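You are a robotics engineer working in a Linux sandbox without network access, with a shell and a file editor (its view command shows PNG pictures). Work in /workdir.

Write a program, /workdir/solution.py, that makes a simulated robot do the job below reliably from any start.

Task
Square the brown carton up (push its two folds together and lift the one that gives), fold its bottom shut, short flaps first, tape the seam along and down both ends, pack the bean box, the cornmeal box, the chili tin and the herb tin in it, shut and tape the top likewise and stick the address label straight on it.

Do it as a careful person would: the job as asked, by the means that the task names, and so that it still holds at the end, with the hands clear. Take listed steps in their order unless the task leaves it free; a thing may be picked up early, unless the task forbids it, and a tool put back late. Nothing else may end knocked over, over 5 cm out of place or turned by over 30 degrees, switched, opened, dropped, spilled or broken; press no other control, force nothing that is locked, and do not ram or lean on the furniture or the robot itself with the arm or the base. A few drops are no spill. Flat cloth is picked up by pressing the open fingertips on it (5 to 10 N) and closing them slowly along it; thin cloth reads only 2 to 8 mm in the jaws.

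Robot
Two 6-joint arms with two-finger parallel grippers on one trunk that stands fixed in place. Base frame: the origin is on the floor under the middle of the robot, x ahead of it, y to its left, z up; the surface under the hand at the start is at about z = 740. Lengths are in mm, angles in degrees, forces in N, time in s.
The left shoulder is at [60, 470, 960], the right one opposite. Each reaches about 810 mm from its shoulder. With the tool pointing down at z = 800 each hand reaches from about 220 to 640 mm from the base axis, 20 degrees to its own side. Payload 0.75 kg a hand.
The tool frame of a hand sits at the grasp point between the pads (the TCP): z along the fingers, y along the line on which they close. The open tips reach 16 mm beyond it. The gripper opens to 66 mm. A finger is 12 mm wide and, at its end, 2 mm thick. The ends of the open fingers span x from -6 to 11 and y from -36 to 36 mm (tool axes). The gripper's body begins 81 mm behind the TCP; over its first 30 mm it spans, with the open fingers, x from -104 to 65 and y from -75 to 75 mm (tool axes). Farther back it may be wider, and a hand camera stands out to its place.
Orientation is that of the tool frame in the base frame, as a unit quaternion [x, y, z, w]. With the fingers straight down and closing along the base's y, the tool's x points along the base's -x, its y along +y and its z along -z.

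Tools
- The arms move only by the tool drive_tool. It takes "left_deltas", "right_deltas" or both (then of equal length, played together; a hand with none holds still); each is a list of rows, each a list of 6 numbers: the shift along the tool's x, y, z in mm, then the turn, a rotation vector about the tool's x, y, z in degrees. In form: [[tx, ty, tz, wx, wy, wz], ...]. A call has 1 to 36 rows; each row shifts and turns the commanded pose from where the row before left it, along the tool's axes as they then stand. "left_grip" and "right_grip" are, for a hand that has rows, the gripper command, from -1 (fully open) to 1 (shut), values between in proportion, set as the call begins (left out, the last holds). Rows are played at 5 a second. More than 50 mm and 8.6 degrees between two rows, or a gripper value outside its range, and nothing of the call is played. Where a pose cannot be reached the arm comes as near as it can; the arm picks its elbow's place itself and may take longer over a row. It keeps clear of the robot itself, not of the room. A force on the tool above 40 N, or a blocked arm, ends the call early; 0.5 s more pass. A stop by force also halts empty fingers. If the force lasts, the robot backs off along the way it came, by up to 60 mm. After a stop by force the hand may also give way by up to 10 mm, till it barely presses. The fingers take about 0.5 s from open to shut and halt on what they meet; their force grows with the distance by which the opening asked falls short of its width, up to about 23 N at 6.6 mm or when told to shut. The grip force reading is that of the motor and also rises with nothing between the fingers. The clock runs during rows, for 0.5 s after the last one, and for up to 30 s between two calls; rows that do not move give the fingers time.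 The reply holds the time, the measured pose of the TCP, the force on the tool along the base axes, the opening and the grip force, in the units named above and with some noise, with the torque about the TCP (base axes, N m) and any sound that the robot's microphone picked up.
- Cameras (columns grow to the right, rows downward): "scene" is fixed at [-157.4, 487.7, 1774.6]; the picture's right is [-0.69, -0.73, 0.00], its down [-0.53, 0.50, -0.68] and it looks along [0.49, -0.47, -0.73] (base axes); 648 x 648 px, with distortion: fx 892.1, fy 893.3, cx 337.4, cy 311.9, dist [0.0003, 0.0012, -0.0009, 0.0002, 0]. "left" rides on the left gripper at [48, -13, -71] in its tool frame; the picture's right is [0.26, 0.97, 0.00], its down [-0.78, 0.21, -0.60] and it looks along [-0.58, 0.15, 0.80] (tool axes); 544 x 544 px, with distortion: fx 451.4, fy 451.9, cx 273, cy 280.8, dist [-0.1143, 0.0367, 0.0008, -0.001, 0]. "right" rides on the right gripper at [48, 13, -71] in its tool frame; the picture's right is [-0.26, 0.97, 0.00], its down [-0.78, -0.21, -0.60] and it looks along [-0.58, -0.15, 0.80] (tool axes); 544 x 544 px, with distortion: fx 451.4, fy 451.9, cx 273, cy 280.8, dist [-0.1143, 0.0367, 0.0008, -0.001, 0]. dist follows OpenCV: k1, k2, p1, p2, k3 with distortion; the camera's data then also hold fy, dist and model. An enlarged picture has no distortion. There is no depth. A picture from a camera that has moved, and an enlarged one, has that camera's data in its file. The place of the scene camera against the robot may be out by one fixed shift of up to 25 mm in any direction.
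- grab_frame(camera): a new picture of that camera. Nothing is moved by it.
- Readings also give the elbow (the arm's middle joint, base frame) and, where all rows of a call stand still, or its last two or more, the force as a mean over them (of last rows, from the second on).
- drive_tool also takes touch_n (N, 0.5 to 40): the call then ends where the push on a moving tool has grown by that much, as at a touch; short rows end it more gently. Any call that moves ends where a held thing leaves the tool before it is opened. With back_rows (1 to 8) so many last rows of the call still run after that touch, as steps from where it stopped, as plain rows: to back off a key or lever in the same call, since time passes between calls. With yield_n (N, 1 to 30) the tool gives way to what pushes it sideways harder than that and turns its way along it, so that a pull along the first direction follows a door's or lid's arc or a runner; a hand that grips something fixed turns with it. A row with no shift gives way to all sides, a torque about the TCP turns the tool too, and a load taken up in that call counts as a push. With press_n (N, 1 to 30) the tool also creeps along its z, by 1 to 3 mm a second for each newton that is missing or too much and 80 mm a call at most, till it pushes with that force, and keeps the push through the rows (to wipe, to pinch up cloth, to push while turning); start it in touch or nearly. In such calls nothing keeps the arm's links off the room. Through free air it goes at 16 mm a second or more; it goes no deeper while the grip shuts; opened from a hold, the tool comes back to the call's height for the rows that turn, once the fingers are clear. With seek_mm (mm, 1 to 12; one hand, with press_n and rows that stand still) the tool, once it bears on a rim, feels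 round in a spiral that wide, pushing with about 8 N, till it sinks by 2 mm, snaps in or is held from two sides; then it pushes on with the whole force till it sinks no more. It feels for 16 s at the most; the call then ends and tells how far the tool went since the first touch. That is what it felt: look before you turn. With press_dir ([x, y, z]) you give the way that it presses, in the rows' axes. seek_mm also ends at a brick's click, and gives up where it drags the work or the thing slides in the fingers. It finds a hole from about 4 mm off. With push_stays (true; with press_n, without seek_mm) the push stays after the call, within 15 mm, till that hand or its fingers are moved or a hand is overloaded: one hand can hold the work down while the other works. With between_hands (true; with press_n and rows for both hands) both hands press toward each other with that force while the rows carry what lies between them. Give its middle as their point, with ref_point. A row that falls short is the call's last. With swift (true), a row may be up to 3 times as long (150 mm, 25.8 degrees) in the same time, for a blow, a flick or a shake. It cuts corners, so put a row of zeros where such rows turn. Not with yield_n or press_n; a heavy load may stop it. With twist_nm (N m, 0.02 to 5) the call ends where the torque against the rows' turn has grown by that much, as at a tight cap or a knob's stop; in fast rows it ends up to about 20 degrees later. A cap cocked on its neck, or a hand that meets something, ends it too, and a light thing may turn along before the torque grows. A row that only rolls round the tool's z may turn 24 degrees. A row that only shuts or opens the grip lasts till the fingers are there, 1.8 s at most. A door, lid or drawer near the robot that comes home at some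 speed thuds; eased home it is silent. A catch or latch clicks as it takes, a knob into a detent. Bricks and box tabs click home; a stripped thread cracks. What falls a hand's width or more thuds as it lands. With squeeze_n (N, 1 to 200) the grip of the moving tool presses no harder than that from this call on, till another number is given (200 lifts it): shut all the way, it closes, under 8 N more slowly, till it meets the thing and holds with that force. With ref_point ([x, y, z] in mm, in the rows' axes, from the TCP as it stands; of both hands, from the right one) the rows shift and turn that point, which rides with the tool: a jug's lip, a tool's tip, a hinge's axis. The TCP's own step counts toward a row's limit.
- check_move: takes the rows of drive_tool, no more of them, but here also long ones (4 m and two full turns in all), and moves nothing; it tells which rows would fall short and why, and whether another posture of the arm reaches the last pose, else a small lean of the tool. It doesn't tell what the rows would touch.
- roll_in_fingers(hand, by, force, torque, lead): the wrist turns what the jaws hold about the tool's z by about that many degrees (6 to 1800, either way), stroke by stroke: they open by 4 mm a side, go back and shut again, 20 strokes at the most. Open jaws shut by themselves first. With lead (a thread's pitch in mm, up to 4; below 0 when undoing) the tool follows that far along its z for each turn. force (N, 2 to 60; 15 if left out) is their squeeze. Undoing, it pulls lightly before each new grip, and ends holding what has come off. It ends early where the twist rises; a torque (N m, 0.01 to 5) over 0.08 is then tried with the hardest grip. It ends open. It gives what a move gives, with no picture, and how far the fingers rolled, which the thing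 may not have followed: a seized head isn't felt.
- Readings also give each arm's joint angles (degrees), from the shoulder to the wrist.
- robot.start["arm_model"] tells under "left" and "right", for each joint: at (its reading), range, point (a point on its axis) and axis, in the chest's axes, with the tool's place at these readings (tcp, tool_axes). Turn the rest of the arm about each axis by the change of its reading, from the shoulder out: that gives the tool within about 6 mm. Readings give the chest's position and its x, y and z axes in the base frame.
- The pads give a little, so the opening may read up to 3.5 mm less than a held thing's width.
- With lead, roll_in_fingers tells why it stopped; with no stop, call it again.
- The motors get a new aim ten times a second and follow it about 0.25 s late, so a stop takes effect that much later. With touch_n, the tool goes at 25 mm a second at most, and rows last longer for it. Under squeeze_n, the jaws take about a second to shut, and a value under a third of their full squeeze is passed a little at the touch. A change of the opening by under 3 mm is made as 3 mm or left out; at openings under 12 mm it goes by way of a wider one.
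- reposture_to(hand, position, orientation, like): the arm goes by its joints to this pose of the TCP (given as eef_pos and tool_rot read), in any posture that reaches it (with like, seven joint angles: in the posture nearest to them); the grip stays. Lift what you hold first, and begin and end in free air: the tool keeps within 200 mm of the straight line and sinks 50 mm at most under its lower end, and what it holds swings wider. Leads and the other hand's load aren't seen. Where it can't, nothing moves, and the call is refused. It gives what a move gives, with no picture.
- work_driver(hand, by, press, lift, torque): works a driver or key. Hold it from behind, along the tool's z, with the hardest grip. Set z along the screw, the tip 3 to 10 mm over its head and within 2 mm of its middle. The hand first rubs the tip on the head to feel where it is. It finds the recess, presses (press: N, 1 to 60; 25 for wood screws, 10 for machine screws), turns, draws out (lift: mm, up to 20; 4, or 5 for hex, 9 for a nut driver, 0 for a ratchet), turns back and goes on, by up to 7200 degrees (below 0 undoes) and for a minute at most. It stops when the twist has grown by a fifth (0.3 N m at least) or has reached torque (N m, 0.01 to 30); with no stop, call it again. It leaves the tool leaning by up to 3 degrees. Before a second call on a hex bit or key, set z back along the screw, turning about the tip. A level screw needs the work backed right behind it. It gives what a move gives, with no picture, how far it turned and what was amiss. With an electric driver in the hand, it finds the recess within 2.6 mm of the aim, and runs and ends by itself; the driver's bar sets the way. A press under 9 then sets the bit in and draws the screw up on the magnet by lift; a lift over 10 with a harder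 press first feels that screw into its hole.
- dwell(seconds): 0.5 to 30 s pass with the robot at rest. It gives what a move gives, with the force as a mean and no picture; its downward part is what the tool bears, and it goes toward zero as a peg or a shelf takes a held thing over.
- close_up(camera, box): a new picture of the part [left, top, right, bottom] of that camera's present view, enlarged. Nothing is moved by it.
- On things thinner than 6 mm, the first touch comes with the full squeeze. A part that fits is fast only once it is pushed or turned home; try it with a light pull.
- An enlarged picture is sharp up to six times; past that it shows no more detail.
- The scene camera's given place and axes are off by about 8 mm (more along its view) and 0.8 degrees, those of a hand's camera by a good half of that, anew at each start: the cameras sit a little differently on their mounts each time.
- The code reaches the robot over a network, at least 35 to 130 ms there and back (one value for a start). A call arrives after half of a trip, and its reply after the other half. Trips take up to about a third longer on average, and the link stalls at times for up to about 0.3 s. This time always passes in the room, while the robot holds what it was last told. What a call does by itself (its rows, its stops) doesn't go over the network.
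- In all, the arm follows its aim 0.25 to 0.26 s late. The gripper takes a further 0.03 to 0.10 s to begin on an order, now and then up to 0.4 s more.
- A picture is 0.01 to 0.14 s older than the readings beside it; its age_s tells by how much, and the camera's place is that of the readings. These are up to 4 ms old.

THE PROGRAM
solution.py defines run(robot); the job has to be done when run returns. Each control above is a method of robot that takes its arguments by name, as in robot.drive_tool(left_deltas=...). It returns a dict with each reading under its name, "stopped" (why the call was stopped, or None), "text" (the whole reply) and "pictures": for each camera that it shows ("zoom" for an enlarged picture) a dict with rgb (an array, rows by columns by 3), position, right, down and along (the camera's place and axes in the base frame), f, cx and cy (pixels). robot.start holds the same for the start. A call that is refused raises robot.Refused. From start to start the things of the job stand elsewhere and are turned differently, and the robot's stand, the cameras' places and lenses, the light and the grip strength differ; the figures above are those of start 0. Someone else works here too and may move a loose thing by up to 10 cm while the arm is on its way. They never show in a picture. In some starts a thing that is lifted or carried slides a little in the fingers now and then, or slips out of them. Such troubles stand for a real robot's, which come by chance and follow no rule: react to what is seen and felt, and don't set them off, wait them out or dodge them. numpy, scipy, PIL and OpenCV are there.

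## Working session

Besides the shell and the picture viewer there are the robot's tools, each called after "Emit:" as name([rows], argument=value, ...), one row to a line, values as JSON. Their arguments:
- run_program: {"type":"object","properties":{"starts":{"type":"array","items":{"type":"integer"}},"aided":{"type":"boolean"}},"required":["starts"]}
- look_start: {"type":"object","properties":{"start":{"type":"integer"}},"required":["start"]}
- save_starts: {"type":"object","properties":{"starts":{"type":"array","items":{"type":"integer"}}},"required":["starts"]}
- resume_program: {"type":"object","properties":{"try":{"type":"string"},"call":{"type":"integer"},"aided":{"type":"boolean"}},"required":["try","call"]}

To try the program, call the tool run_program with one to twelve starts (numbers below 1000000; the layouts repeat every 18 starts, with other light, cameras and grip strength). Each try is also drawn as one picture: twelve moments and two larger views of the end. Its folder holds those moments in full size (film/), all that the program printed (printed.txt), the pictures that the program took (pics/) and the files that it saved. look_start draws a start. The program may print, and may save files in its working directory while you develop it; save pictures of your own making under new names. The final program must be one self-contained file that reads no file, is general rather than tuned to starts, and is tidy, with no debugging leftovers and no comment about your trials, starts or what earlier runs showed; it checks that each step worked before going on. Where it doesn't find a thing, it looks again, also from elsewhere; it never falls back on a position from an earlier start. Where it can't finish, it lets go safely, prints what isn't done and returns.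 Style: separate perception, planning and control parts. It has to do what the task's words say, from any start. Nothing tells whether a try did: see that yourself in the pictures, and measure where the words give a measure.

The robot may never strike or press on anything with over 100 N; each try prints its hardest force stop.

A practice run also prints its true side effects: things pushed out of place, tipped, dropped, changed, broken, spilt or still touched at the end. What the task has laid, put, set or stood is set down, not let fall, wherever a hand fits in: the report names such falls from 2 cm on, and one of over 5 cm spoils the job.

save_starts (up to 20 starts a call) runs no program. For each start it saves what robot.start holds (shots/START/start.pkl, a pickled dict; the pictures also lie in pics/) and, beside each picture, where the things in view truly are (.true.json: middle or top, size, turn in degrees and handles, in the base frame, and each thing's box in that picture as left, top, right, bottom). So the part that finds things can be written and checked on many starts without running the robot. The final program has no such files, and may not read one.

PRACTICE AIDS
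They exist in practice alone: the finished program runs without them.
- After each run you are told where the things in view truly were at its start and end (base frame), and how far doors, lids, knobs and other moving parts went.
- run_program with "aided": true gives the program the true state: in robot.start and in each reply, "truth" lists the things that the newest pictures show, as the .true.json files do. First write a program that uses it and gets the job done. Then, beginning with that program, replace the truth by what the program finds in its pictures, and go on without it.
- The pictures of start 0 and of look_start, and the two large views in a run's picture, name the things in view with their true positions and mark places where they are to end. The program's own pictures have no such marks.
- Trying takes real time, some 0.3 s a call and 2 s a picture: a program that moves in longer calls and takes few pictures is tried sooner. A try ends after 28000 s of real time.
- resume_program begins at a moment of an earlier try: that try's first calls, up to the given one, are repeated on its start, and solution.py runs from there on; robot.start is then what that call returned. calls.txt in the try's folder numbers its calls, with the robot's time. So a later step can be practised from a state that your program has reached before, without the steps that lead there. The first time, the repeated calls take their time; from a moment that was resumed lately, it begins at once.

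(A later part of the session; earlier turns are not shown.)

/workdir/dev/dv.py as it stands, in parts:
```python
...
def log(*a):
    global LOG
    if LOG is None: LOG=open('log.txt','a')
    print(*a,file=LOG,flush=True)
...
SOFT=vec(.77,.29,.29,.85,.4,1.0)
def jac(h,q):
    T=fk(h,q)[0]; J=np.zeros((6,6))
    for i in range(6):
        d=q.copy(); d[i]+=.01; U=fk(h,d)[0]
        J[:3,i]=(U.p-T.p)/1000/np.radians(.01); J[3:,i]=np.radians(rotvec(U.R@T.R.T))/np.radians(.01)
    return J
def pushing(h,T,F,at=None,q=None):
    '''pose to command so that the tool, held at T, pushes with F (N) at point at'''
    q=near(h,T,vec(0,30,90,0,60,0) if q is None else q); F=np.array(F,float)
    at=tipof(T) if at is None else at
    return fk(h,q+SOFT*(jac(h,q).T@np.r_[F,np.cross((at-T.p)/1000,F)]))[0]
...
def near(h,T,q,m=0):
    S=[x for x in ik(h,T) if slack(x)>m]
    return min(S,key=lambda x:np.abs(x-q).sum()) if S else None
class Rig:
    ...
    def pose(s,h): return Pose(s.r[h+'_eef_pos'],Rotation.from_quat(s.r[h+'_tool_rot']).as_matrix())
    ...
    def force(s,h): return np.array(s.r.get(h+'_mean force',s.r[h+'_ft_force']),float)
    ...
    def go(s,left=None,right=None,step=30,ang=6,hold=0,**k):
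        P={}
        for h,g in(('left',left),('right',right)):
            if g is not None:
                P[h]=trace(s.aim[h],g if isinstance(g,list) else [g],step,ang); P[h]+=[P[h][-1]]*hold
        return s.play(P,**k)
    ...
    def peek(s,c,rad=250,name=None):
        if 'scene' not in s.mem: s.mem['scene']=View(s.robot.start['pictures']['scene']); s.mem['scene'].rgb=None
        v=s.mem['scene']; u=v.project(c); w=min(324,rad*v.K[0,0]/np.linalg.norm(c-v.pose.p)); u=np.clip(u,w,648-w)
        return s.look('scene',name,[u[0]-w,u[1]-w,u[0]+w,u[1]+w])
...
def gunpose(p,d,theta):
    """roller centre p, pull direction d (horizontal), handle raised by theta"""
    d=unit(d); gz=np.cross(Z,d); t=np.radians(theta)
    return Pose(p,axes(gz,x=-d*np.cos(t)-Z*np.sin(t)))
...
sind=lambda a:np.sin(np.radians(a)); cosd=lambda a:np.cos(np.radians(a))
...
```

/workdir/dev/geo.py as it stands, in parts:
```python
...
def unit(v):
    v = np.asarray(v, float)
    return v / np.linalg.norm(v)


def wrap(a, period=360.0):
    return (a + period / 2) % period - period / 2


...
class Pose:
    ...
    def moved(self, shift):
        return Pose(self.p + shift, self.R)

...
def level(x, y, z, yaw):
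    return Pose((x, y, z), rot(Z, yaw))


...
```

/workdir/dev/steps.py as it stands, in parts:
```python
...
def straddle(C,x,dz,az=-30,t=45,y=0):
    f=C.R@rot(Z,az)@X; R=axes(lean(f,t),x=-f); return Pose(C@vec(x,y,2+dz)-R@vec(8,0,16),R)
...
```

```bash
cd /workdir && N=80 W=150 ./last 3 500
```

```text
/workdir/runs/052_start11
#190 r [ 104. -174.  996.] e [-1.8  1.8 -3.9] [ 0. -1.  0.] F [-1. -0.  3.] M [-0.06, -0.44, 0.06] op 19.9 q [ 69 -25 168 155  49 -52]
   roller [-125.7  -10.3  -18.9]
#191 r [ 100. -172.  988.] e [-5.5  3.9 -0.2] [ 1. -2.  1.] F [-3.  0.  6.] M [-0.01, -0.91, -0.06] op 19.9 q [ 69 -20 169 156  55 -56]
   roller [-127.2   -3.8  -23.7]
   gun [144.0, -163.0, 994.0] [[55.0, -193.0, 1005.0]] pred [ 151.1 -168.9  988.1] [388.0, -117.0, 911.0]
#193 r [ 100. -172.  986.] e [-8.8  2.8 -1.7] [ 1. -2.  2.] F [-7. -5.  6.] M [-0.15, -0.86, -0.36] op 19.9 q [ 68 -20 169 154  56 -55]
   roller [-127.6   -2.2  -25. ]
#194 r [ 101. -170.  987.] e [-10.6   4.5  -0.3] [ 1. -2.  2.] F [-10.  -6.   6.] M [-0.17, -0.77, -0.47] op 19.9 q [ 67 -19 168 153  56 -54]
   roller [-126.9    0.9  -24.5]
#195 r [ 100. -169.  981.] e [-11.4   5.6   3. ] [ 1. -3.  3.] F [-11.  -2.   9.] M [-0.08, -1.09, -0.31] op 20.3 q [ 67 -15 169 153  61 -57]
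   roller [-126.3    4.3  -28.8]
   gun [143.0, -162.0, 989.0] [[53.0, -191.0, 996.0]] pred [ 151.  -164.9  981.7] [391.0, -116.0, 911.0]
#197 r [ 100. -169.  980.] e [-14.7   5.1   2.1] [ 1. -3.  3.] F [-11.  -5.   8.] M [-0.04, -1.16, -0.41] op 20.3 q [ 67 -15 169 153  61 -57]
   roller [-126.5    5.1  -29.4]
#198 r [ 101. -169.  970.] e [-14.    5.1   4.4] [ 2. -3.  4.] F [-9. -3. 11.] M [-0.01, -1.39, -0.13] op 21.3 q [ 66  -9 169 153  68 -60]
   roller [-125.1    6.8  -37.4]
#199 r [ 117. -174.  946.] e [ 2.5  0.6 -7.9] [-1.  1. -1.] F [ 1.  1. -0.] M [-0.14, 0.37, -0.02] op 19.9 q [ 64  -2 170 156  72 -60]
   roller [-116.4  -16.5  -75.1]
   gun [161.0, -168.0, 944.0] [[73.0, -192.0, 970.0]] pred [ 168.  -172.9  943.5] [396.0, -113.0, 911.0]
#201 r [ 118. -172.  961.] e [ 0.8  1.3 -6.9] [-1.  1. -0.] F [-1. -0. -4.] M [-0.14, 0.28, 0.0] op 19.9 q [ 63  -9 169 153  65 -56]
   roller [-114.3  -13.9  -59.1]
#202 r [ 120. -173.  979.] e [ 2.1  0.8 -8.3] [-1.  1. -1.] F [ 0.  0. -9.] M [0.08, 0.25, -0.04] op 19.9 q [ 63 -18 168 150  56 -51]
   roller [-113.2  -15.3  -40.7]
#203 r [ 121. -172.  960.] e [ 3.2  1.3 -8. ] [-1.  1. -1.] F [ 0.  0. -0.] M [-0.13, 0.35, 0.02] op 19.9 q [ 63  -9 169 154  65 -57]
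   roller [-112.5  -16.9  -61.2]
   gun [165.0, -167.0, 958.0] [[76.0, -191.0, 984.0]] pred [ 171.7 -171.9  957.4] [396.0, -113.0, 911.0]
#205 r [ 133. -165.  980.] e [ 0.1  1.1 -9.6] [-1.  0. -0.] F [ 1.  1. -9.] M [0.04, 0.27, 0.02] op 19.9 q [ 59 -19 165 142  51 -36]
   roller [-118.9  -15.   -65.9]
#206 r [ 156. -159. 1002.] e [  0.2   0.7 -10. ] [-1.  0. -0.] F [-0.  0. -7.] M [0.03, 0.25, 0.02] op 19.9 q [ 50 -22 158 122  46  -9]
   roller [-119.2  -14.8  -66.2]
#207 r [ 182. -153. 1020.] e [-0.4  0.  -9.7] [-1.  1. -0.] F [-3. -2. -4.] M [-0.05, 0.2, -0.06] op 19.9 q [ 43 -21 150 106  48  13]
   roller [-121.1  -14.5  -66.1]
   gun [221.0, -152.0, 992.0] [[155.0, -167.0, 1059.0]] pred [ 226.  -154.4  993.8] [396.0, -113.0, 911.0]
#209 r [ 137. -159. 1021.] e [  1.3   0.5 -10.4] [-1.  1. -1.] F [ 3.  2. -5.] M [0.05, 0.29, 0.07] op 19.9 q [ 56 -30 156 117  37   9]
   roller [-161.8  -15.6  -62. ]
   gun [176.0, -159.0, 996.0] [[108.0, -173.0, 1061.0]] pred [ 181.1 -161.4  996.3] [396.0, -113.0, 911.0]
```

View /workdir/pics/a.jpg

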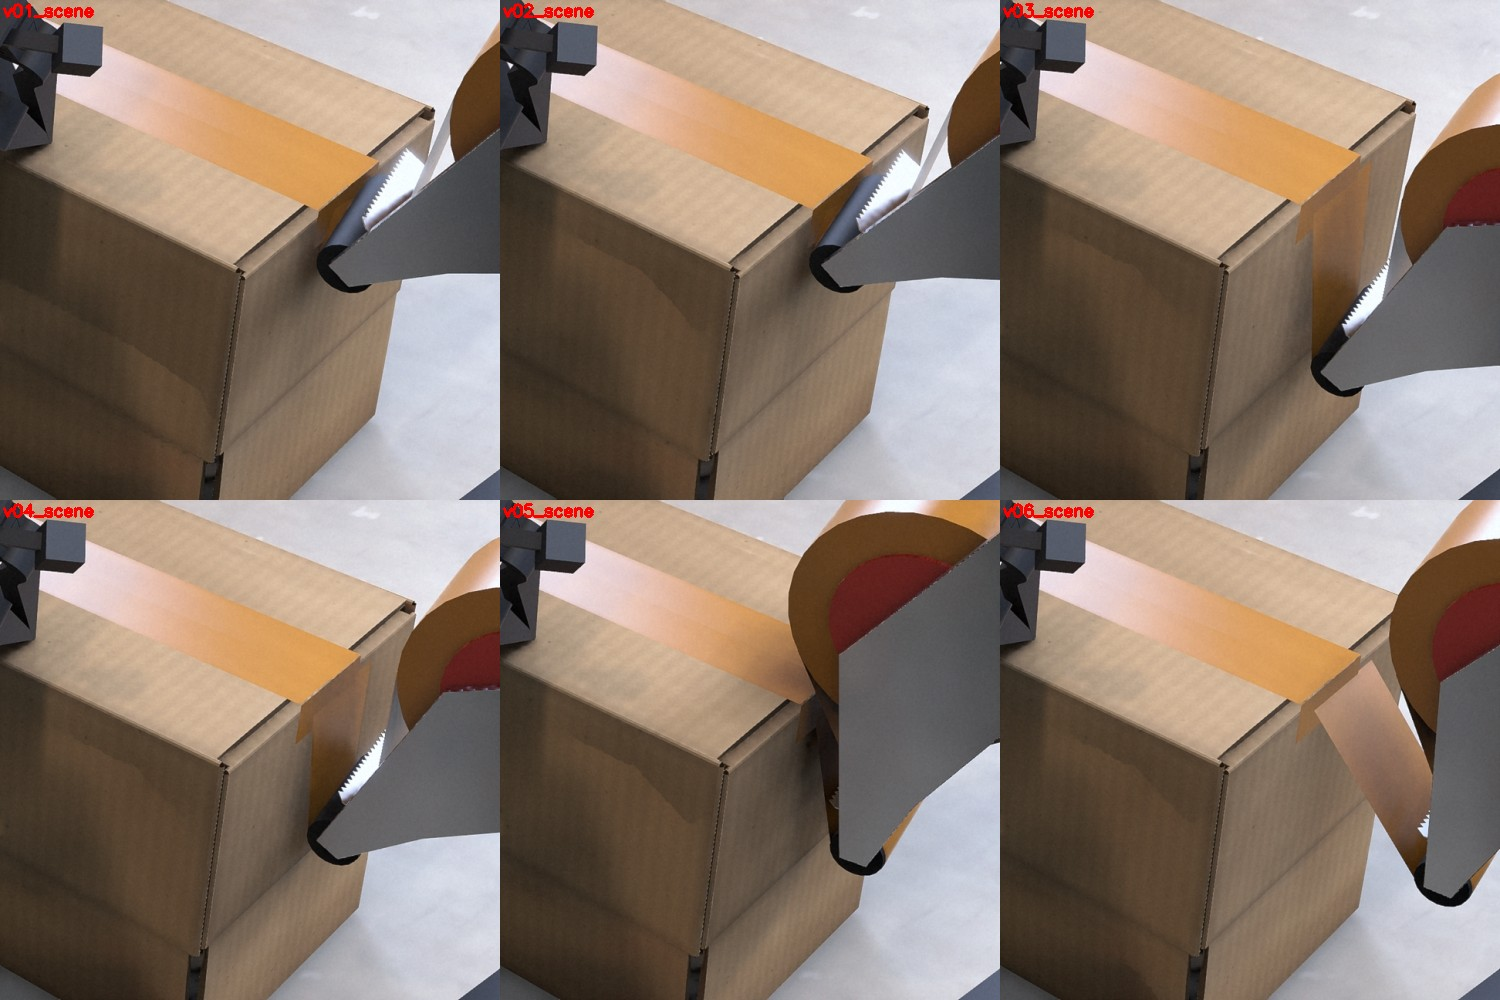

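```bash
cd /workdir && cat >> dev/steps.py <<'E'
def roller_true(g):
    t=g.truth['red tape gun']; c=np.array(t['centre']); d=np.array(t['handles'][0])-c
    th=np.degrees(np.arcsin(d[2]/np.linalg.norm(d)))+11; u=unit([d[0],d[1],0])
    K=level(*g.truth['brown carton inside']['top'][:2],916.5,wrap(g.truth['brown carton inside']['yaw'],180))
    p=c-u*(141.5*cosd(th)-50.5*sind(th))-Z*(141.5*sind(th)+50.5*cosd(th))
    log('   TRUE roller',K.inv()@p,'theta',round(th),'yaw',round(wrap(np.degrees(np.arctan2(u[1],u[0]))-K.yaw,180)),'tilt',t['tilt'],'carton',K.p[:2])
E
cat > dev/exp.py <<'E'
from steps import *
def run(robot):
    g=Rig(robot,('052_start11',204)); c=vec(300,-130,890)
    C=g.mem['C']=level(396,-113,916.5,9); H=g.mem['H']; d=-C.R[:,0]
    G=lambda x,y,z,t,w=0: gunpose(C@vec(x,y,z),rot(Z,w)@d,t)@H
    def roll(*P):
        for p in P:
            g.go(right=G(*p),step=4,ang=3,hold=1); g.peek(c,110); log('   roller',C.inv()@(g.pose('right')@H.inv()).p); roller_true(g)
    roll((-116,-9,-42,18,4),(-111,-9,-42,18,4),(-106,-9,-42,18,4),(-106,-9,-30,18,4),(-106,-9,-15,18,4),(-106,-9,-30,18,4),(-106,-9,-45,18,4),(-106,-9,-60,18,4))
E
echo
```

```text
(no output)
```

Emit:
resume_program(try="052_start11", call=204, aided=true)

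```text
start 11: the program ran to its end; ended at 450 s after 16 calls; force stops 0; side effects: parcel front bottom is still touched; parcel gun is still touched; picture: runs/053_start11/film.png
truly, at the start (base frame, mm): brown carton middle [372.0, -107.0, 742.0], turned -90.0 degrees; bean box middle [430.0, 91.0, 760.0], turned -176.0 degrees; brown carton inside top [327.0, -107.0, 818.0], turned -90.0 degrees; cornmeal box middle [554.0, 62.0, 760.0], turned -156.0 degrees; chili tin middle [297.0, 93.0, 760.0], turned 0.0 degrees; herb tin middle [383.0, 175.0, 760.0], turned -113.0 degrees; address label middle [502.0, 193.0, 815.0], turned -90.0 degrees; label feeder middle [528.0, 193.0, 777.0], turned -90.0 degrees; brown carton left bottom flap middle [287.0, -72.0, 748.0], turned to 0.0 degrees (shut 90.0, open 0.0); brown carton left wall middle [372.0, -72.0, 748.0], turned to 2.0 degrees (shut 90.0, open 0.0); brown carton front bottom flap middle [283.0, -107.0, 742.0], turned to 0.0 degrees (shut 90.0, open 0.0); brown carton back wall middle [372.0, -257.0, 751.0], turned to 178.0 degrees (shut 90.0, open 0.0); brown carton back bottom flap middle [283.0, -257.0, 751.0], turned to 0.0 degrees (shut 90.0, open 0.0); brown carton left top flap middle [457.0, -72.0, 748.0], turned to 0.0 degrees (shut 90.0, open 0.0); brown carton front top flap middle [461.0, -107.0, 742.0], turned to 0.0 degrees (shut 90.0, open 0.0); wooden tray middle [347.0, 440.0, 752.0], turned -90.0 degrees
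truly, at the end (base frame, mm): brown carton middle [384.0, -38.0, 866.0], turned -170.0 degrees; bean box middle [430.0, 91.0, 760.0], turned -176.0 degrees; brown carton inside top [397.0, -113.0, 911.0], turned -170.0 degrees; cornmeal box middle [554.0, 62.0, 760.0], turned -156.0 degrees; chili tin middle [297.0, 93.0, 760.0], turned 0.0 degrees; herb tin middle [383.0, 175.0, 760.0], turned -113.0 degrees; address label middle [502.0, 193.0, 815.0], turned -90.0 degrees; brown carton front bottom flap middle [390.0, -75.0, 917.0], turned to 90.3 degrees (shut 90.0, open 0.0); red tape gun middle [164.0, -163.0, 939.0], turned 8.0 degrees; brown carton right bottom flap middle [324.0, -126.0, 913.0], turned to 90.0 degrees (shut 90.0, open 0.0); brown carton back bottom flap middle [402.0, -151.0, 917.0], turned to 90.2 degrees (shut 90.0, open 0.0); brown carton right wall middle [286.0, -132.0, 866.0], turned to 89.7 degrees (shut 90.0, open 0.0); brown carton front top flap middle [384.0, -41.0, 778.0], turned to 4.8 degrees (shut 90.0, open 0.0); brown carton back wall middle [409.0, -189.0, 866.0], turned to 90.3 degrees (shut 90.0, open 0.0); brown carton left top flap middle [506.0, -95.0, 781.0], turned to 1.4 degrees (shut 90.0, open 0.0); brown carton right top flap middle [285.0, -132.0, 781.0], turned to -0.9 degrees (shut 90.0, open 0.0)
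truly, parts that move: brown carton left bottom flap turns from 90 (shut) to 0 (open) degrees: 0 at the start, 0 to 0 on the way, 0 at the end; brown carton left wall turns from 90 (shut) to 0 (open) degrees: 2 at the start, 2 to 2 on the way, 2 at the end; brown carton front bottom flap turns from 90 (shut) to 0 (open) degrees: 0 at the start, 0 to 90.3 on the way, 90.3 at the end; brown carton back wall turns from 90 (shut) to 0 (open) degrees: 178 at the start, 90.3 to 178 on the way, 90.3 at the end; brown carton back bottom flap turns from 90 (shut) to 0 (open) degrees: 0 at the start, 0 to 90.3 on the way, 90.2 at the end; brown carton left top flap turns from 90 (shut) to 0 (open) degrees: 0 at the start, 0 to 1.4 on the way, 1.4 at the end; brown carton front top flap turns from 90 (shut) to 0 (open) degrees: 0 at the start, 0 to 4.8 on the way, 4.8 at the end; brown carton right bottom flap turns from 90 (shut) to 0 (open) degrees: 90 at the start, 90 to 90 on the way, 90 at the end
```

```bash
cd /workdir && N=80 W=150 ./last 4 400
```

```text
/workdir/runs/053_start11
#205 r [ 117. -166.  954.] e [  0.5  -0.3 -10.6] [-2.  1. -1.] F [-1. -3. -1.] M [-0.14, 0.38, 0.03] op 19.9 q [ 71  -5 169 166  68 -65]
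   roller [-117.3  -13.4  -55.6]
   TRUE roller [-128.5   -6.3  -61.1] theta 22 yaw 3 tilt 86 carton [ 396. -113.]
#207 r [ 117. -163.  955.] e [-3.6  2.2 -9.2] [-1.  1.  0.] F [-4. -3. -3.] M [-0.06, 0.58, -0.14] op 19.9 q [ 70  -4 168 164  69 -64]
   roller [-116.2   -6.6  -54.8]
   TRUE roller [-127.4   -6.4  -58.3] theta 22 yaw 2 tilt 87 carton [ 396. -113.]
#209 r [ 118. -162.  955.] e [-8.4  2.5 -8.8] [-1.  1.  1.] F [-6. -3.  0.] M [-0.13, 0.63, -0.16] op 19.9 q [ 68  -4 168 161  69 -64]
   roller [-115.8   -2.5  -54.4]
   TRUE roller [-128.4   -7.6  -59.5] theta 23 yaw 2 tilt 88 carton [ 396. -113.]
#211 r [ 120. -162.  965.] e [ -6.2   1.6 -11. ] [-1.  2.  1.] F [-6. -0. -9.] M [0.11, 0.82, -0.06] op 19.9 q [ 68  -9 168 161  63 -61]
   roller [-114.7   -6.   -46.2]
   TRUE roller [-127.9  -12.2  -51.7] theta 23 yaw 0 tilt 88 carton [ 396. -113.]
#213 r [ 120. -164.  979.] e [ -6.4   0.5 -11.8] [-1.  1.  1.] F [ -5.  -1. -10.] M [0.02, 0.8, -0.05] op 19.9 q [ 68 -16 167 159  56 -59]
   roller [-114.8   -7.6  -31.5]
   TRUE roller [-126.2  -13.5  -35.4] theta 23 yaw -1 tilt 88 carton [ 396. -113.]
#215 r [ 120. -162.  966.] e [-5.7  2.3 -9.8] [-1.  1.  1.] F [-4. -0. -1.] M [-0.14, 0.79, 0.12] op 19.9 q [ 68  -9 168 160  63 -61]
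   roller [-113.8   -4.8  -44.5]
   TRUE roller [-127.9  -11.4  -50.5] theta 23 yaw -1 tilt 88 carton [ 397. -113.]
#217 r [ 121. -161.  953.] e [-5.1  2.6 -8.4] [-1.  2.  1.] F [-5.  2.  0.] M [-0.1, 0.68, 0.01] op 19.9 q [ 67  -3 168 161  70 -64]
   roller [-113.2   -4.   -58.1]
   TRUE roller [-127.7   -9.2  -64.5] theta 23 yaw -1 tilt 88 carton [ 397. -113.]
#219 r [ 121. -162.  938.] e [-4.9  1.9 -8.6] [-1.  1.  1.] F [-3.  0. -0.] M [-0.07, 0.53, 0.1] op 19.9 q [ 67   4 168 162  77 -66]
   roller [-112.7   -5.5  -72.6]
   TRUE roller [-127.9  -11.4  -79.5] theta 23 yaw -1 tilt 89 carton [ 397. -113.]
```

View /workdir/pics/a.jpg

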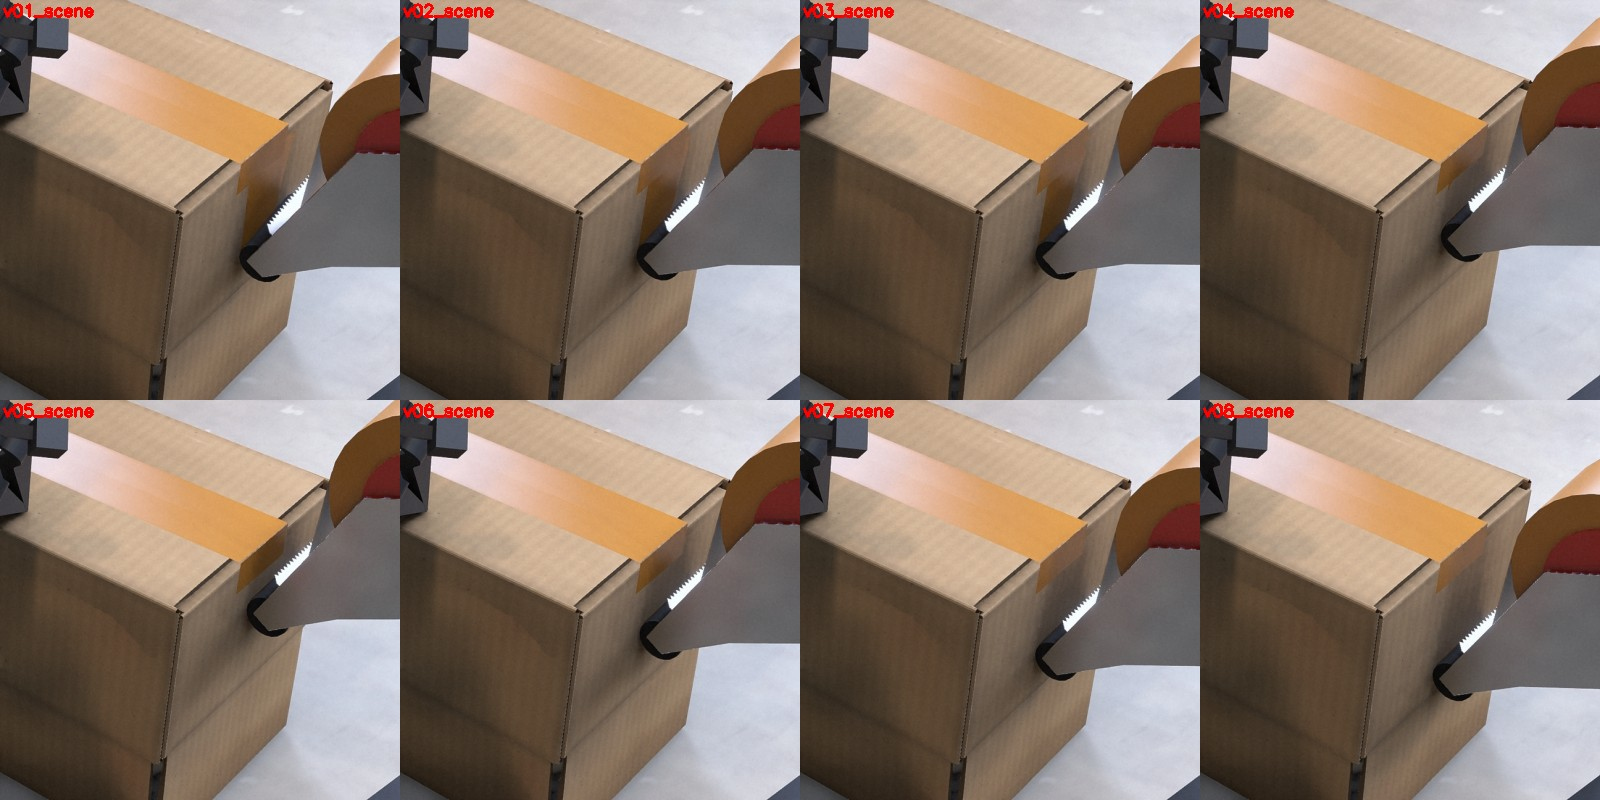

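```bash
cd /workdir && cat > dev/exp.py <<'E'
from steps import *
def run(robot):
    g=Rig(robot,('049_start11',179)); c=vec(380,-130,960)
    C=g.mem['C']; H=g.mem['H']; d=-C.R[:,0]
    G=lambda x,y,z,t,w=0: gunpose(C@vec(x,y,z),rot(Z,w)@d,t)@H
    def roll(*P):
        for p in P:
            g.quiet=True; g.go(right=G(*p),step=6,ang=3,hold=1); g.peek(c,200); log(p,g.r.get('heard'),'F',g.force('right'),g.r['right_moment'],'roller',C.inv()@(g.pose('right')@H.inv()).p); roller_true(g)
    roll(*[(25,-4,22,t) for t in (85,95,102,109,116,123)])
    roll((25,-4,50,100),(-20,-8,50,50),(-20,-8,10,40,3))
    roll(*[(-20,-8,4,t,5) for t in (30,20,12,6,0)],(-45,-8,4,0,5),(-70,-8,4,0,7))
E
echo
```

```text
(no output)
```

Emit:
resume_program(try="049_start11", call=179, aided=true)

```text
start 11: the program crashed; ended at 412 s after 10 calls; force stops 0; side effects: parcel front bottom is still touched; parcel gun is still touched; picture: runs/054_start11/film.png
truly, at the start (base frame, mm): brown carton middle [372.0, -107.0, 742.0], turned -90.0 degrees; bean box middle [430.0, 91.0, 760.0], turned -176.0 degrees; brown carton inside top [327.0, -107.0, 818.0], turned -90.0 degrees; cornmeal box middle [554.0, 62.0, 760.0], turned -156.0 degrees; chili tin middle [297.0, 93.0, 760.0], turned 0.0 degrees; herb tin middle [383.0, 175.0, 760.0], turned -113.0 degrees; address label middle [502.0, 193.0, 815.0], turned -90.0 degrees; label feeder middle [528.0, 193.0, 777.0], turned -90.0 degrees; brown carton left bottom flap middle [287.0, -72.0, 748.0], turned to 0.0 degrees (shut 90.0, open 0.0); brown carton left wall middle [372.0, -72.0, 748.0], turned to 2.0 degrees (shut 90.0, open 0.0); brown carton front bottom flap middle [283.0, -107.0, 742.0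], turned to 0.0 degrees (shut 90.0, open 0.0); brown carton back wall middle [372.0, -257.0, 751.0], turned to 178.0 degrees (shut 90.0, open 0.0); brown carton back bottom flap middle [283.0, -257.0, 751.0], turned to 0.0 degrees (shut 90.0, open 0.0); brown carton left top flap middle [457.0, -72.0, 748.0], turned to 0.0 degrees (shut 90.0, open 0.0); brown carton front top flap middle [461.0, -107.0, 742.0], turned to 0.0 degrees (shut 90.0, open 0.0); wooden tray middle [347.0, 440.0, 752.0], turned -90.0 degrees
truly, at the end (base frame, mm): brown carton middle [376.0, -38.0, 866.0], turned -171.0 degrees; bean box middle [430.0, 91.0, 760.0], turned -176.0 degrees; brown carton inside top [388.0, -114.0, 911.0], turned -171.0 degrees; cornmeal box middle [554.0, 62.0, 760.0], turned -156.0 degrees; chili tin middle [297.0, 93.0, 760.0], turned 0.0 degrees; herb tin middle [383.0, 175.0, 760.0], turned -113.0 degrees; address label middle [502.0, 193.0, 815.0], turned -90.0 degrees; brown carton front bottom flap middle [382.0, -76.0, 917.0], turned to 90.3 degrees (shut 90.0, open 0.0); red tape gun middle [516.0, -90.0, 1033.0], turned -169.0 degrees; brown carton right bottom flap middle [315.0, -125.0, 913.0], turned to 90.0 degrees (shut 90.0, open 0.0); brown carton back bottom flap middle [393.0, -152.0, 917.0], turned to 90.3 degrees (shut 90.0, open 0.0); brown carton left wall middle [498.0, -98.0, 866.0], turned to 89.7 degrees (shut 90.0, open 0.0); brown carton right wall middle [277.0, -131.0, 866.0], turned to 89.7 degrees (shut 90.0, open 0.0); brown carton front top flap middle [377.0, -42.0, 778.0], turned to 4.9 degrees (shut 90.0, open 0.0); brown carton back wall middle [399.0, -190.0, 866.0], turned to 90.3 degrees (shut 90.0, open 0.0);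 brown carton left top flap middle [497.0, -98.0, 781.0], turned to 1.4 degrees (shut 90.0, open 0.0)
truly, parts that move: brown carton left bottom flap turns from 90 (shut) to 0 (open) degrees: 0 at the start, 0 to 90 on the way, 90 at the end; brown carton left wall turns from 90 (shut) to 0 (open) degrees: 2 at the start, 2 to 89.8 on the way, 89.7 at the end; brown carton front bottom flap turns from 90 (shut) to 0 (open) degrees: 0 at the start, 0 to 90.3 on the way, 90.3 at the end; brown carton back wall turns from 90 (shut) to 0 (open) degrees: 178 at the start, 90.3 to 178 on the way, 90.3 at the end; brown carton back bottom flap turns from 90 (shut) to 0 (open) degrees: 0 at the start, 0 to 90.3 on the way, 90.3 at the end; brown carton left top flap turns from 90 (shut) to 0 (open) degrees: 0 at the start, 0 to 1.4 on the way, 1.4 at the end; brown carton front top flap turns from 90 (shut) to 0 (open) degrees: 0 at the start, 0 to 8.8 on the way, 4.9 at the end; brown carton right bottom flap turns from 90 (shut) to 0 (open) degrees: 90 at the start, 90 to 90 on the way, 90 at the end
Traceback (most recent call last):
  File "solution.py", line 6, in run
    exp.run(robot)
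    ~~~~~~~^^^^^^^
  File "/workdir/dev/exp.py", line 9, in run
    roll(*[(25,-4,22,t) for t in (85,95,102,109,116,123)])
    ~~~~^^^^^^^^^^^^^^^^^^^^^^^^^^^^^^^^^^^^^^^^^^^^^^^^^^
  File "/workdir/dev/exp.py", line 8, in roll
    g.quiet=True; g.go(right=G(*p),step=6,ang=3,hold=1); g.peek(c,200); log(p,g.r.get('heard'),'F',g.force('right'),g.r['right_moment'],'roller',C.inv()@(g.pose('right')@H.inv()).p); roller_true(g)
                  ~~~~^^^^^^^^^^^^^^^^^^^^^^^^^^^^^^^^^
  File "/workdir/dev/dv.py", line 95, in go
    return s.play(P,**k)
           ~~~~~~^^^^^^^
  File "/workdir/dev/dv.py", line 62, in play
    log('UNREACHABLE',h,i,n,g.p,q,ik(h,g)); raise RuntimeError('unreachable')
                                            ^^^^^^^^^^^^^^^^^^^^^^^^^^^^^^^^^
RuntimeError: unreachable
```

```bash
cd /workdir && N=80 W=150 ./last 4 400 v0[1469]*.png v1[1346]*.png
```

```text
/workdir/runs/054_start11
    {'heard': 'rip'}
(25, -4, 22, 85) rip F [-3.9 -2.   2.5] [-0.1, -0.01, -0.04] roller [26.9 -2.6 20.2]
   TRUE roller [30.5  0.  14.1] theta 83 yaw 5 tilt 91 carton [ 388. -114.]
(25, -4, 22, 95) None F [-3.8 -2.1  2.3] [-0.23, 0.22, -0.02] roller [25.6 -1.4 21.9]
   TRUE roller [ 29.7 -15.   15.1] theta 94 yaw 18 tilt 91 carton [ 388. -114.]
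(25, -4, 22, 102) None F [-5.3 -1.8  1. ] [-0.13, 0.38, 0.0] roller [22.9 -0.9 19.9]
   TRUE roller [169.6  -7.6   7.4] theta 98 yaw -9 tilt 90 carton [ 388. -114.]
(25, -4, 22, 109) None F [-6.8 -2.5  1.8] [-0.22, 0.44, 0.0] roller [22.6 -1.5 20.3]
   TRUE roller [167.8   3.8 -12.5] theta 91 yaw 1 tilt 91 carton [ 388. -114.]
(25, -4, 22, 116) None F [-4.6 -1.7  0.7] [-0.09, 0.41, -0.05] roller [24.3 -1.  20.4]
   TRUE roller [164.9   3.2 -29.7] theta 84 yaw -1 tilt 91 carton [ 388. -114.]
UNREACHABLE right 3 5 [ 538.9  -77.7 1077.8] [ 21.4  54.3  25.5  72.8  89.9 136. ] []
           ~~~~~~^^^^^^^
  File "/workdir/dev/dv.py", line 62, in play
    log('UNREACHABLE',h,i,n,g.p,q,ik(h,g)); raise RuntimeError('unreachable')
                                            ^^^^^^^^^^^^^^^^^^^^^^^^^^^^^^^^^
RuntimeError: unreachable[ WARN:0@0.029] global loadsave.cpp:275 findDecoder imread_('v1[1346]*.png'): can't open/read file: check file path/integrity
Traceback (most recent call last):
  File "/workdir/dev/mont.py", line 6, in <module>
    im=cv2.imread(f);im=cv2.resize(im,(size,size),interpolation=cv2.INTER_AREA if im.shape[0]>size else cv2.INTER_CUBIC)
                                                                                  ^^^^^^^^
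AttributeError: 'NoneType' object has no attribute 'shape'
```

View /workdir/pics/a.jpg

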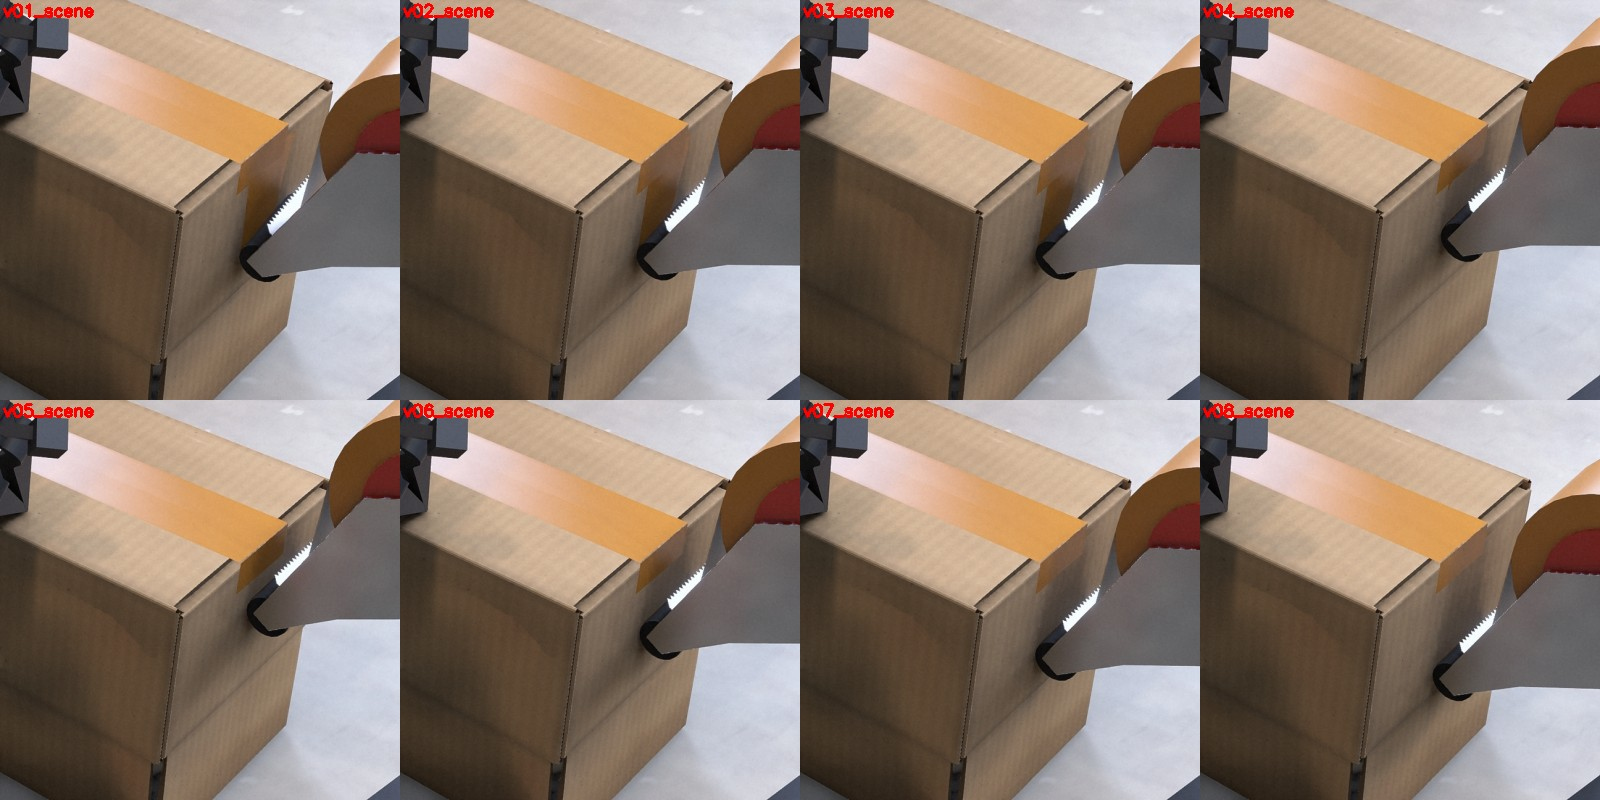

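```bash
cd /workdir && sed -i 's/th=np.degrees(np.arcsin(d\[2\]\/np.linalg.norm(d)))+11; u=unit(\[d\[0\],d\[1\],0\])/u=rot(Z,wrap(t["yaw"],180))@-X; th=np.degrees(np.arctan2(d[2],d@u))+11/' dev/steps.py && cat > dev/exp.py <<'E'
from steps import *
def run(robot):
    g=Rig(robot,('053_start11',214)); c=vec(300,-130,890)
    C=g.mem['C']; H=g.mem['H']; d=-C.R[:,0]
    G=lambda x,y,z,t,w=0: gunpose(C@vec(x,y,z),rot(Z,w)@d,t)@H
    def roll(*P):
        for p in P:
            g.quiet=True; g.go(right=G(*p),step=4,ang=3,hold=1); g.peek(c,110); log(p,g.r.get('heard'),'F',g.force('right'),g.r['right_moment'],'roller',C.inv()@(g.pose('right')@H.inv()).p); roller_true(g)
    g.go(left=g.aim['left'].moved(-Z*10+vec(-8,0,0)),step=4)
    roll((-100,-6,-15,18,4),(-94,-6,-15,18,4),(-88,-6,-15,18,4),(-88,-6,-28,18,4),(-88,-6,-42,18,4),(-88,-6,-15,18,4),(-88,-6,2,18,4),(-88,-6,-15,18,4))
E
echo
```

```text
(no output)
```

Emit:
resume_program(try="053_start11", call=214, aided=true)

```text
start 11: the program ran to its end; ended at 460 s after 17 calls; force stops 0; side effects: parcel front bottom is still touched; parcel gun is still touched; picture: runs/055_start11/film.png
truly, at the start (base frame, mm): brown carton middle [372.0, -107.0, 742.0], turned -90.0 degrees; bean box middle [430.0, 91.0, 760.0], turned -176.0 degrees; brown carton inside top [327.0, -107.0, 818.0], turned -90.0 degrees; cornmeal box middle [554.0, 62.0, 760.0], turned -156.0 degrees; chili tin middle [297.0, 93.0, 760.0], turned 0.0 degrees; herb tin middle [383.0, 175.0, 760.0], turned -113.0 degrees; address label middle [502.0, 193.0, 815.0], turned -90.0 degrees; label feeder middle [528.0, 193.0, 777.0], turned -90.0 degrees; brown carton left bottom flap middle [287.0, -72.0, 748.0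], turned to 0.0 degrees (shut 90.0, open 0.0); brown carton left wall middle [372.0, -72.0, 748.0], turned to 2.0 degrees (shut 90.0, open 0.0); brown carton front bottom flap middle [283.0, -107.0, 742.0], turned to 0.0 degrees (shut 90.0, open 0.0); brown carton back wall middle [372.0, -257.0, 751.0], turned to 178.0 degrees (shut 90.0, open 0.0); brown carton back bottom flap middle [283.0, -257.0, 751.0], turned to 0.0 degrees (shut 90.0, open 0.0); brown carton left top flap middle [457.0, -72.0, 748.0], turned to 0.0 degrees (shut 90.0, open 0.0); brown carton front top flap middle [461.0, -107.0, 742.0], turned to 0.0 degrees (shut 90.0, open 0.0); wooden tray middle [347.0, 440.0, 752.0], turned -90.0 degrees
truly, at the end (base frame, mm): brown carton middle [387.0, -35.0, 866.0], turned -168.0 degrees; bean box middle [430.0, 91.0, 760.0], turned -176.0 degrees; brown carton inside top [403.0, -110.0, 911.0], turned -168.0 degrees; cornmeal box middle [554.0, 62.0, 760.0], turned -156.0 degrees; chili tin middle [297.0, 93.0, 760.0], turned 0.0 degrees; herb tin middle [383.0, 175.0, 760.0], turned -113.0 degrees; address label middle [502.0, 193.0, 815.0], turned -90.0 degrees; brown carton front bottom flap middle [395.0, -72.0, 917.0], turned to 90.3 degrees (shut 90.0, open 0.0); red tape gun middle [178.0, -163.0, 979.0], turned 3.0 degrees; brown carton right bottom flap middle [331.0, -126.0, 913.0], turned to 90.0 degrees (shut 90.0, open 0.0); brown carton back bottom flap middle [411.0, -148.0, 917.0], turned to 90.2 degrees (shut 90.0, open 0.0); brown carton right wall middle [294.0, -134.0, 866.0], turned to 89.7 degrees (shut 90.0, open 0.0); brown carton front top flap middle [388.0, -40.0, 777.0], turned to 7.1 degrees (shut 90.0, open 0.0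); brown carton back wall middle [419.0, -185.0, 866.0], turned to 90.3 degrees (shut 90.0, open 0.0); brown carton left top flap middle [512.0, -87.0, 781.0], turned to 1.4 degrees (shut 90.0, open 0.0); brown carton right top flap middle [293.0, -134.0, 781.0], turned to -0.9 degrees (shut 90.0, open 0.0)
truly, parts that move: brown carton left bottom flap turns from 90 (shut) to 0 (open) degrees: 0 at the start, 0 to 0 on the way, 0 at the end; brown carton left wall turns from 90 (shut) to 0 (open) degrees: 2 at the start, 2 to 2 on the way, 2 at the end; brown carton front bottom flap turns from 90 (shut) to 0 (open) degrees: 0 at the start, 0 to 90.3 on the way, 90.3 at the end; brown carton back wall turns from 90 (shut) to 0 (open) degrees: 178 at the start, 90.3 to 178 on the way, 90.3 at the end; brown carton back bottom flap turns from 90 (shut) to 0 (open) degrees: 0 at the start, 0 to 90.2 on the way, 90.2 at the end; brown carton left top flap turns from 90 (shut) to 0 (open) degrees: 0 at the start, 0 to 1.4 on the way, 1.4 at the end; brown carton front top flap turns from 90 (shut) to 0 (open) degrees: 0 at the start, 0 to 7.1 on the way, 7.1 at the end; brown carton right bottom flap turns from 90 (shut) to 0 (open) degrees: 90 at the start, 90 to 90 on the way, 90 at the end
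```

```bash
cd /workdir && N=80 W=150 ./last 4 400
```

```text
/workdir/runs/055_start11
#215 l [389. -49. 928.] e [17.4 -2.9 32.3] [-3. -2.  1.] F [ 5. -1. 16.] M [-0.07, 0.07, -0.08] op 0.0 q [52 33 75 24 38 48]
    {'heard': 'rip'}
(-100, -6, -15, 18, 4) rip F [-10.3  -3.6  -2.1] [-0.22, 0.88, -0.14] roller [-113.8    2.4  -30.2]
   TRUE roller [-126.4   -9.7  -35.4] theta 23 yaw -2 tilt 89 carton [ 396. -113.]
(-94, -6, -15, 18, 4) None F [-11.8  -4.4  -0.6] [-0.13, 0.85, -0.04] roller [-113.     8.2  -29.2]
   TRUE roller [-128.4  -10.6  -38.7] theta 24 yaw -3 tilt 90 carton [ 396. -113.]
(-88, -6, -15, 18, 4) None F [-12.2  -4.1   0.3] [-0.12, 0.79, -0.06] roller [-105.6    7.6  -28.9]
   TRUE roller [-129.6  -10.9  -38.8] theta 24 yaw -6 tilt 90 carton [ 403. -110.]
    {'heard': 'rip'}
(-88, -6, -28, 18, 4) rip F [-7.4 -0.8  1.4] [-0.07, 0.7, 0.07] roller [-105.     7.3  -41. ]
   TRUE roller [-129.1  -15.   -50.6] theta 24 yaw -7 tilt 91 carton [ 403. -110.]
(-88, -6, -42, 18, 4) None F [-8.5 -1.2  2.8] [-0.08, 0.63, -0.02] roller [-104.4    7.   -53.8]
   TRUE roller [-130.4  -16.7  -64.7] theta 24 yaw -8 tilt 91 carton [ 403. -110.]
(-88, -6, -15, 18, 4) None F [ -5.7  -1.1 -10.8] [0.03, 1.09, -0.06] roller [-100.6   -3.2  -37.6]
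   TRUE roller [-128.8  -19.4  -52.6] theta 27 yaw -8 tilt 89 carton [ 403. -110.]
(-88, -6, 2, 18, 4) None F [ -5.6  -0.1 -10.8] [0.04, 1.09, -0.02] roller [-99.3  -4.5 -21.4]
   TRUE roller [-130.8  -22.   -40. ] theta 28 yaw -9 tilt 89 carton [ 403. -110.]
(-88, -6, -15, 18, 4) None F [-6.1 -1.5  1.2] [-0.17, 0.66, -0.11] roller [-97.5   0.1 -27.3]
   TRUE roller [-130.2  -21.   -47.6] theta 28 yaw -9 tilt 91 carton [ 403. -110.]
```

View /workdir/pics/a.jpg

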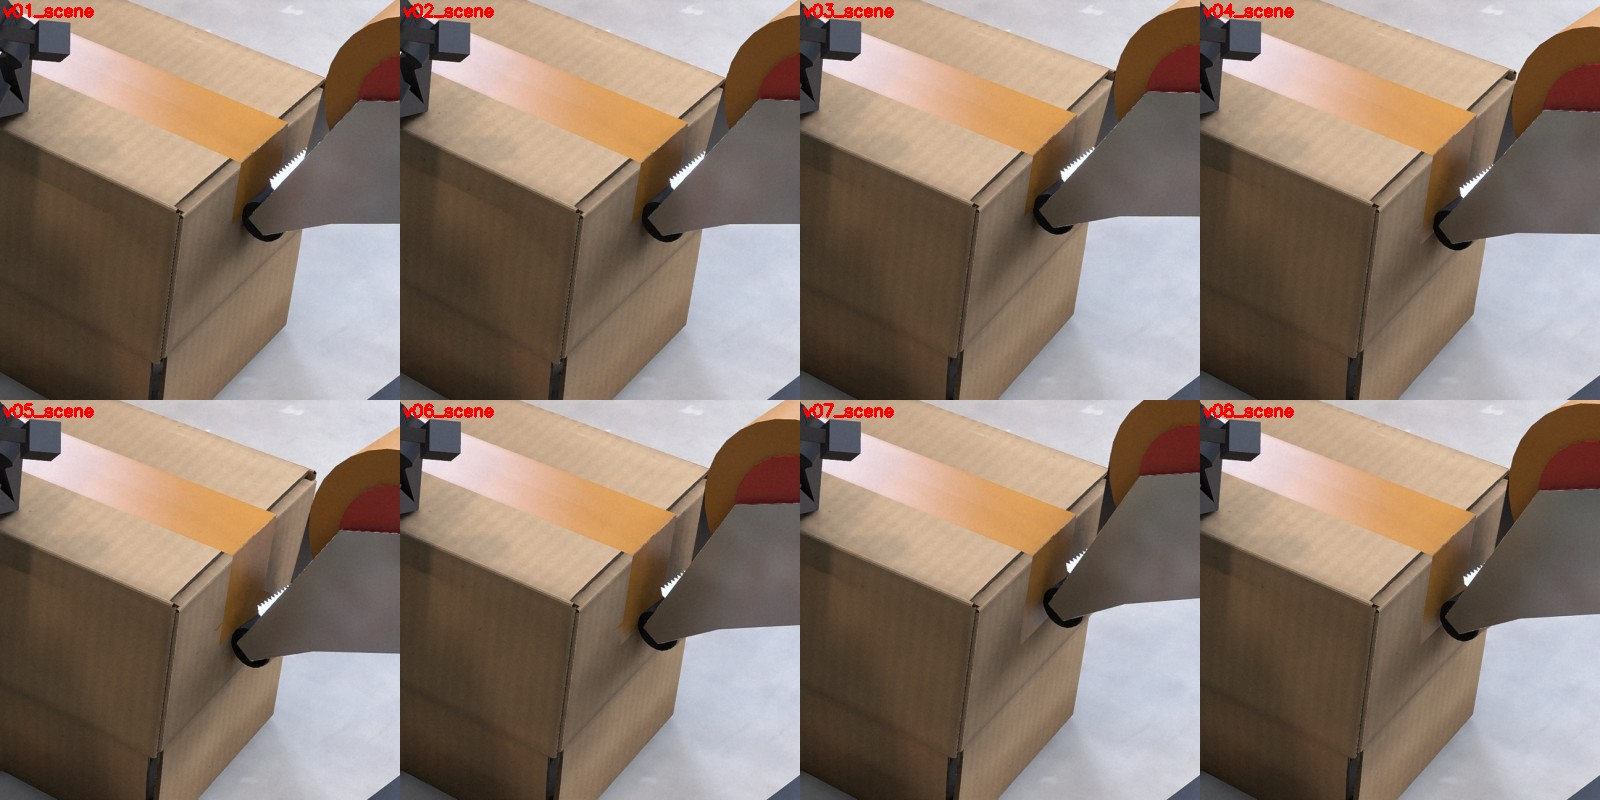

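```bash
cd /workdir
cat >> dev/steps.py <<'E'
def loaded(h,T,loads,q):
    q=near(h,T,q); W=np.zeros(6)
    for F,at in loads: W+=np.r_[F,np.cross((at-T.p)/1000,F)]
    return fk(h,q+SOFT*(jac(h,q).T@W))[0]
E
cat > dev/exp.py <<'E'
from steps import *
def run(robot):
    g=Rig(robot,('045_start11',164)); c=vec(390,-110,930)
    C=g.mem['C']; H=g.mem['H']; d=-C.R[:,0]
    def G(x,y,z,t,w,f):
        P=gunpose(C@vec(x,y,z),rot(Z,w)@d,t)
        return loaded('right',P@H,[(4.4*Z,P@vec(-120,45,0)),(C.R@vec(f[0],0,f[1]),P.p)],g.qa['right'])
    def roll(*P):
        for p in P:
            g.quiet=True; g.go(right=G(*p),step=5,ang=3,hold=1); g.peek(c,230); log(p,g.r.get('heard'),'F',g.force('right'),g.r['right_moment'],'roller',C.inv()@(g.pose('right')@H.inv()).p); roller_true(g)
    g.go(left=loaded('left',straddle(C,-65,0,y=0),[(C.R@vec(3,0,-22),C@vec(-65,0,0))],g.qa['left']),step=5)
    roll((130,-4,-52,90,0,(0,0)),(123,-4,-52,90,0,(-4,0)),(123,-4,-52,90,0,(-7,0)),(123,-4,-30,90,0,(-7,0)),(123,-4,0,90,0,(-7,0)),(123,-4,20,90,0,(0,0)),(110,-4,22,88,0,(0,0)),(106,-4,19,86,0,(0,-7)),(20,-5,17,72,0,(0,-7)))
    g.quiet=False
    L=g.aim['left']; g.go(left=[g.pose('left').moved(Z*35),g.pose('left').moved(vec(30,130,60))])
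    roll((-50,-7,13,50,2,(0,-7)),(-104,-8,8,30,4,(0,-7)))
    g.quiet=False
    g.go(left=[straddle(C,20,50,az=-60),straddle(C,20,10,az=-60)]); g.go(left=loaded('left',straddle(C,20,0,az=-60),[(C.R@vec(-3,0,-22),C@vec(20,0,0))],g.qa['left']),step=5)
    roll((-120,-7,12,20,4,(0,0)),(-124,-7,-6,18,4,(0,0)),(-115,-7,-8,18,4,(7,0)),(-115,-7,-30,18,4,(7,0)),(-115,-7,-52,18,4,(7,0)),(-150,-7,-40,30,4,(0,0)),(-170,-50,40,45,4,(0,0)))
E
echo
```

```text
(no output)
```

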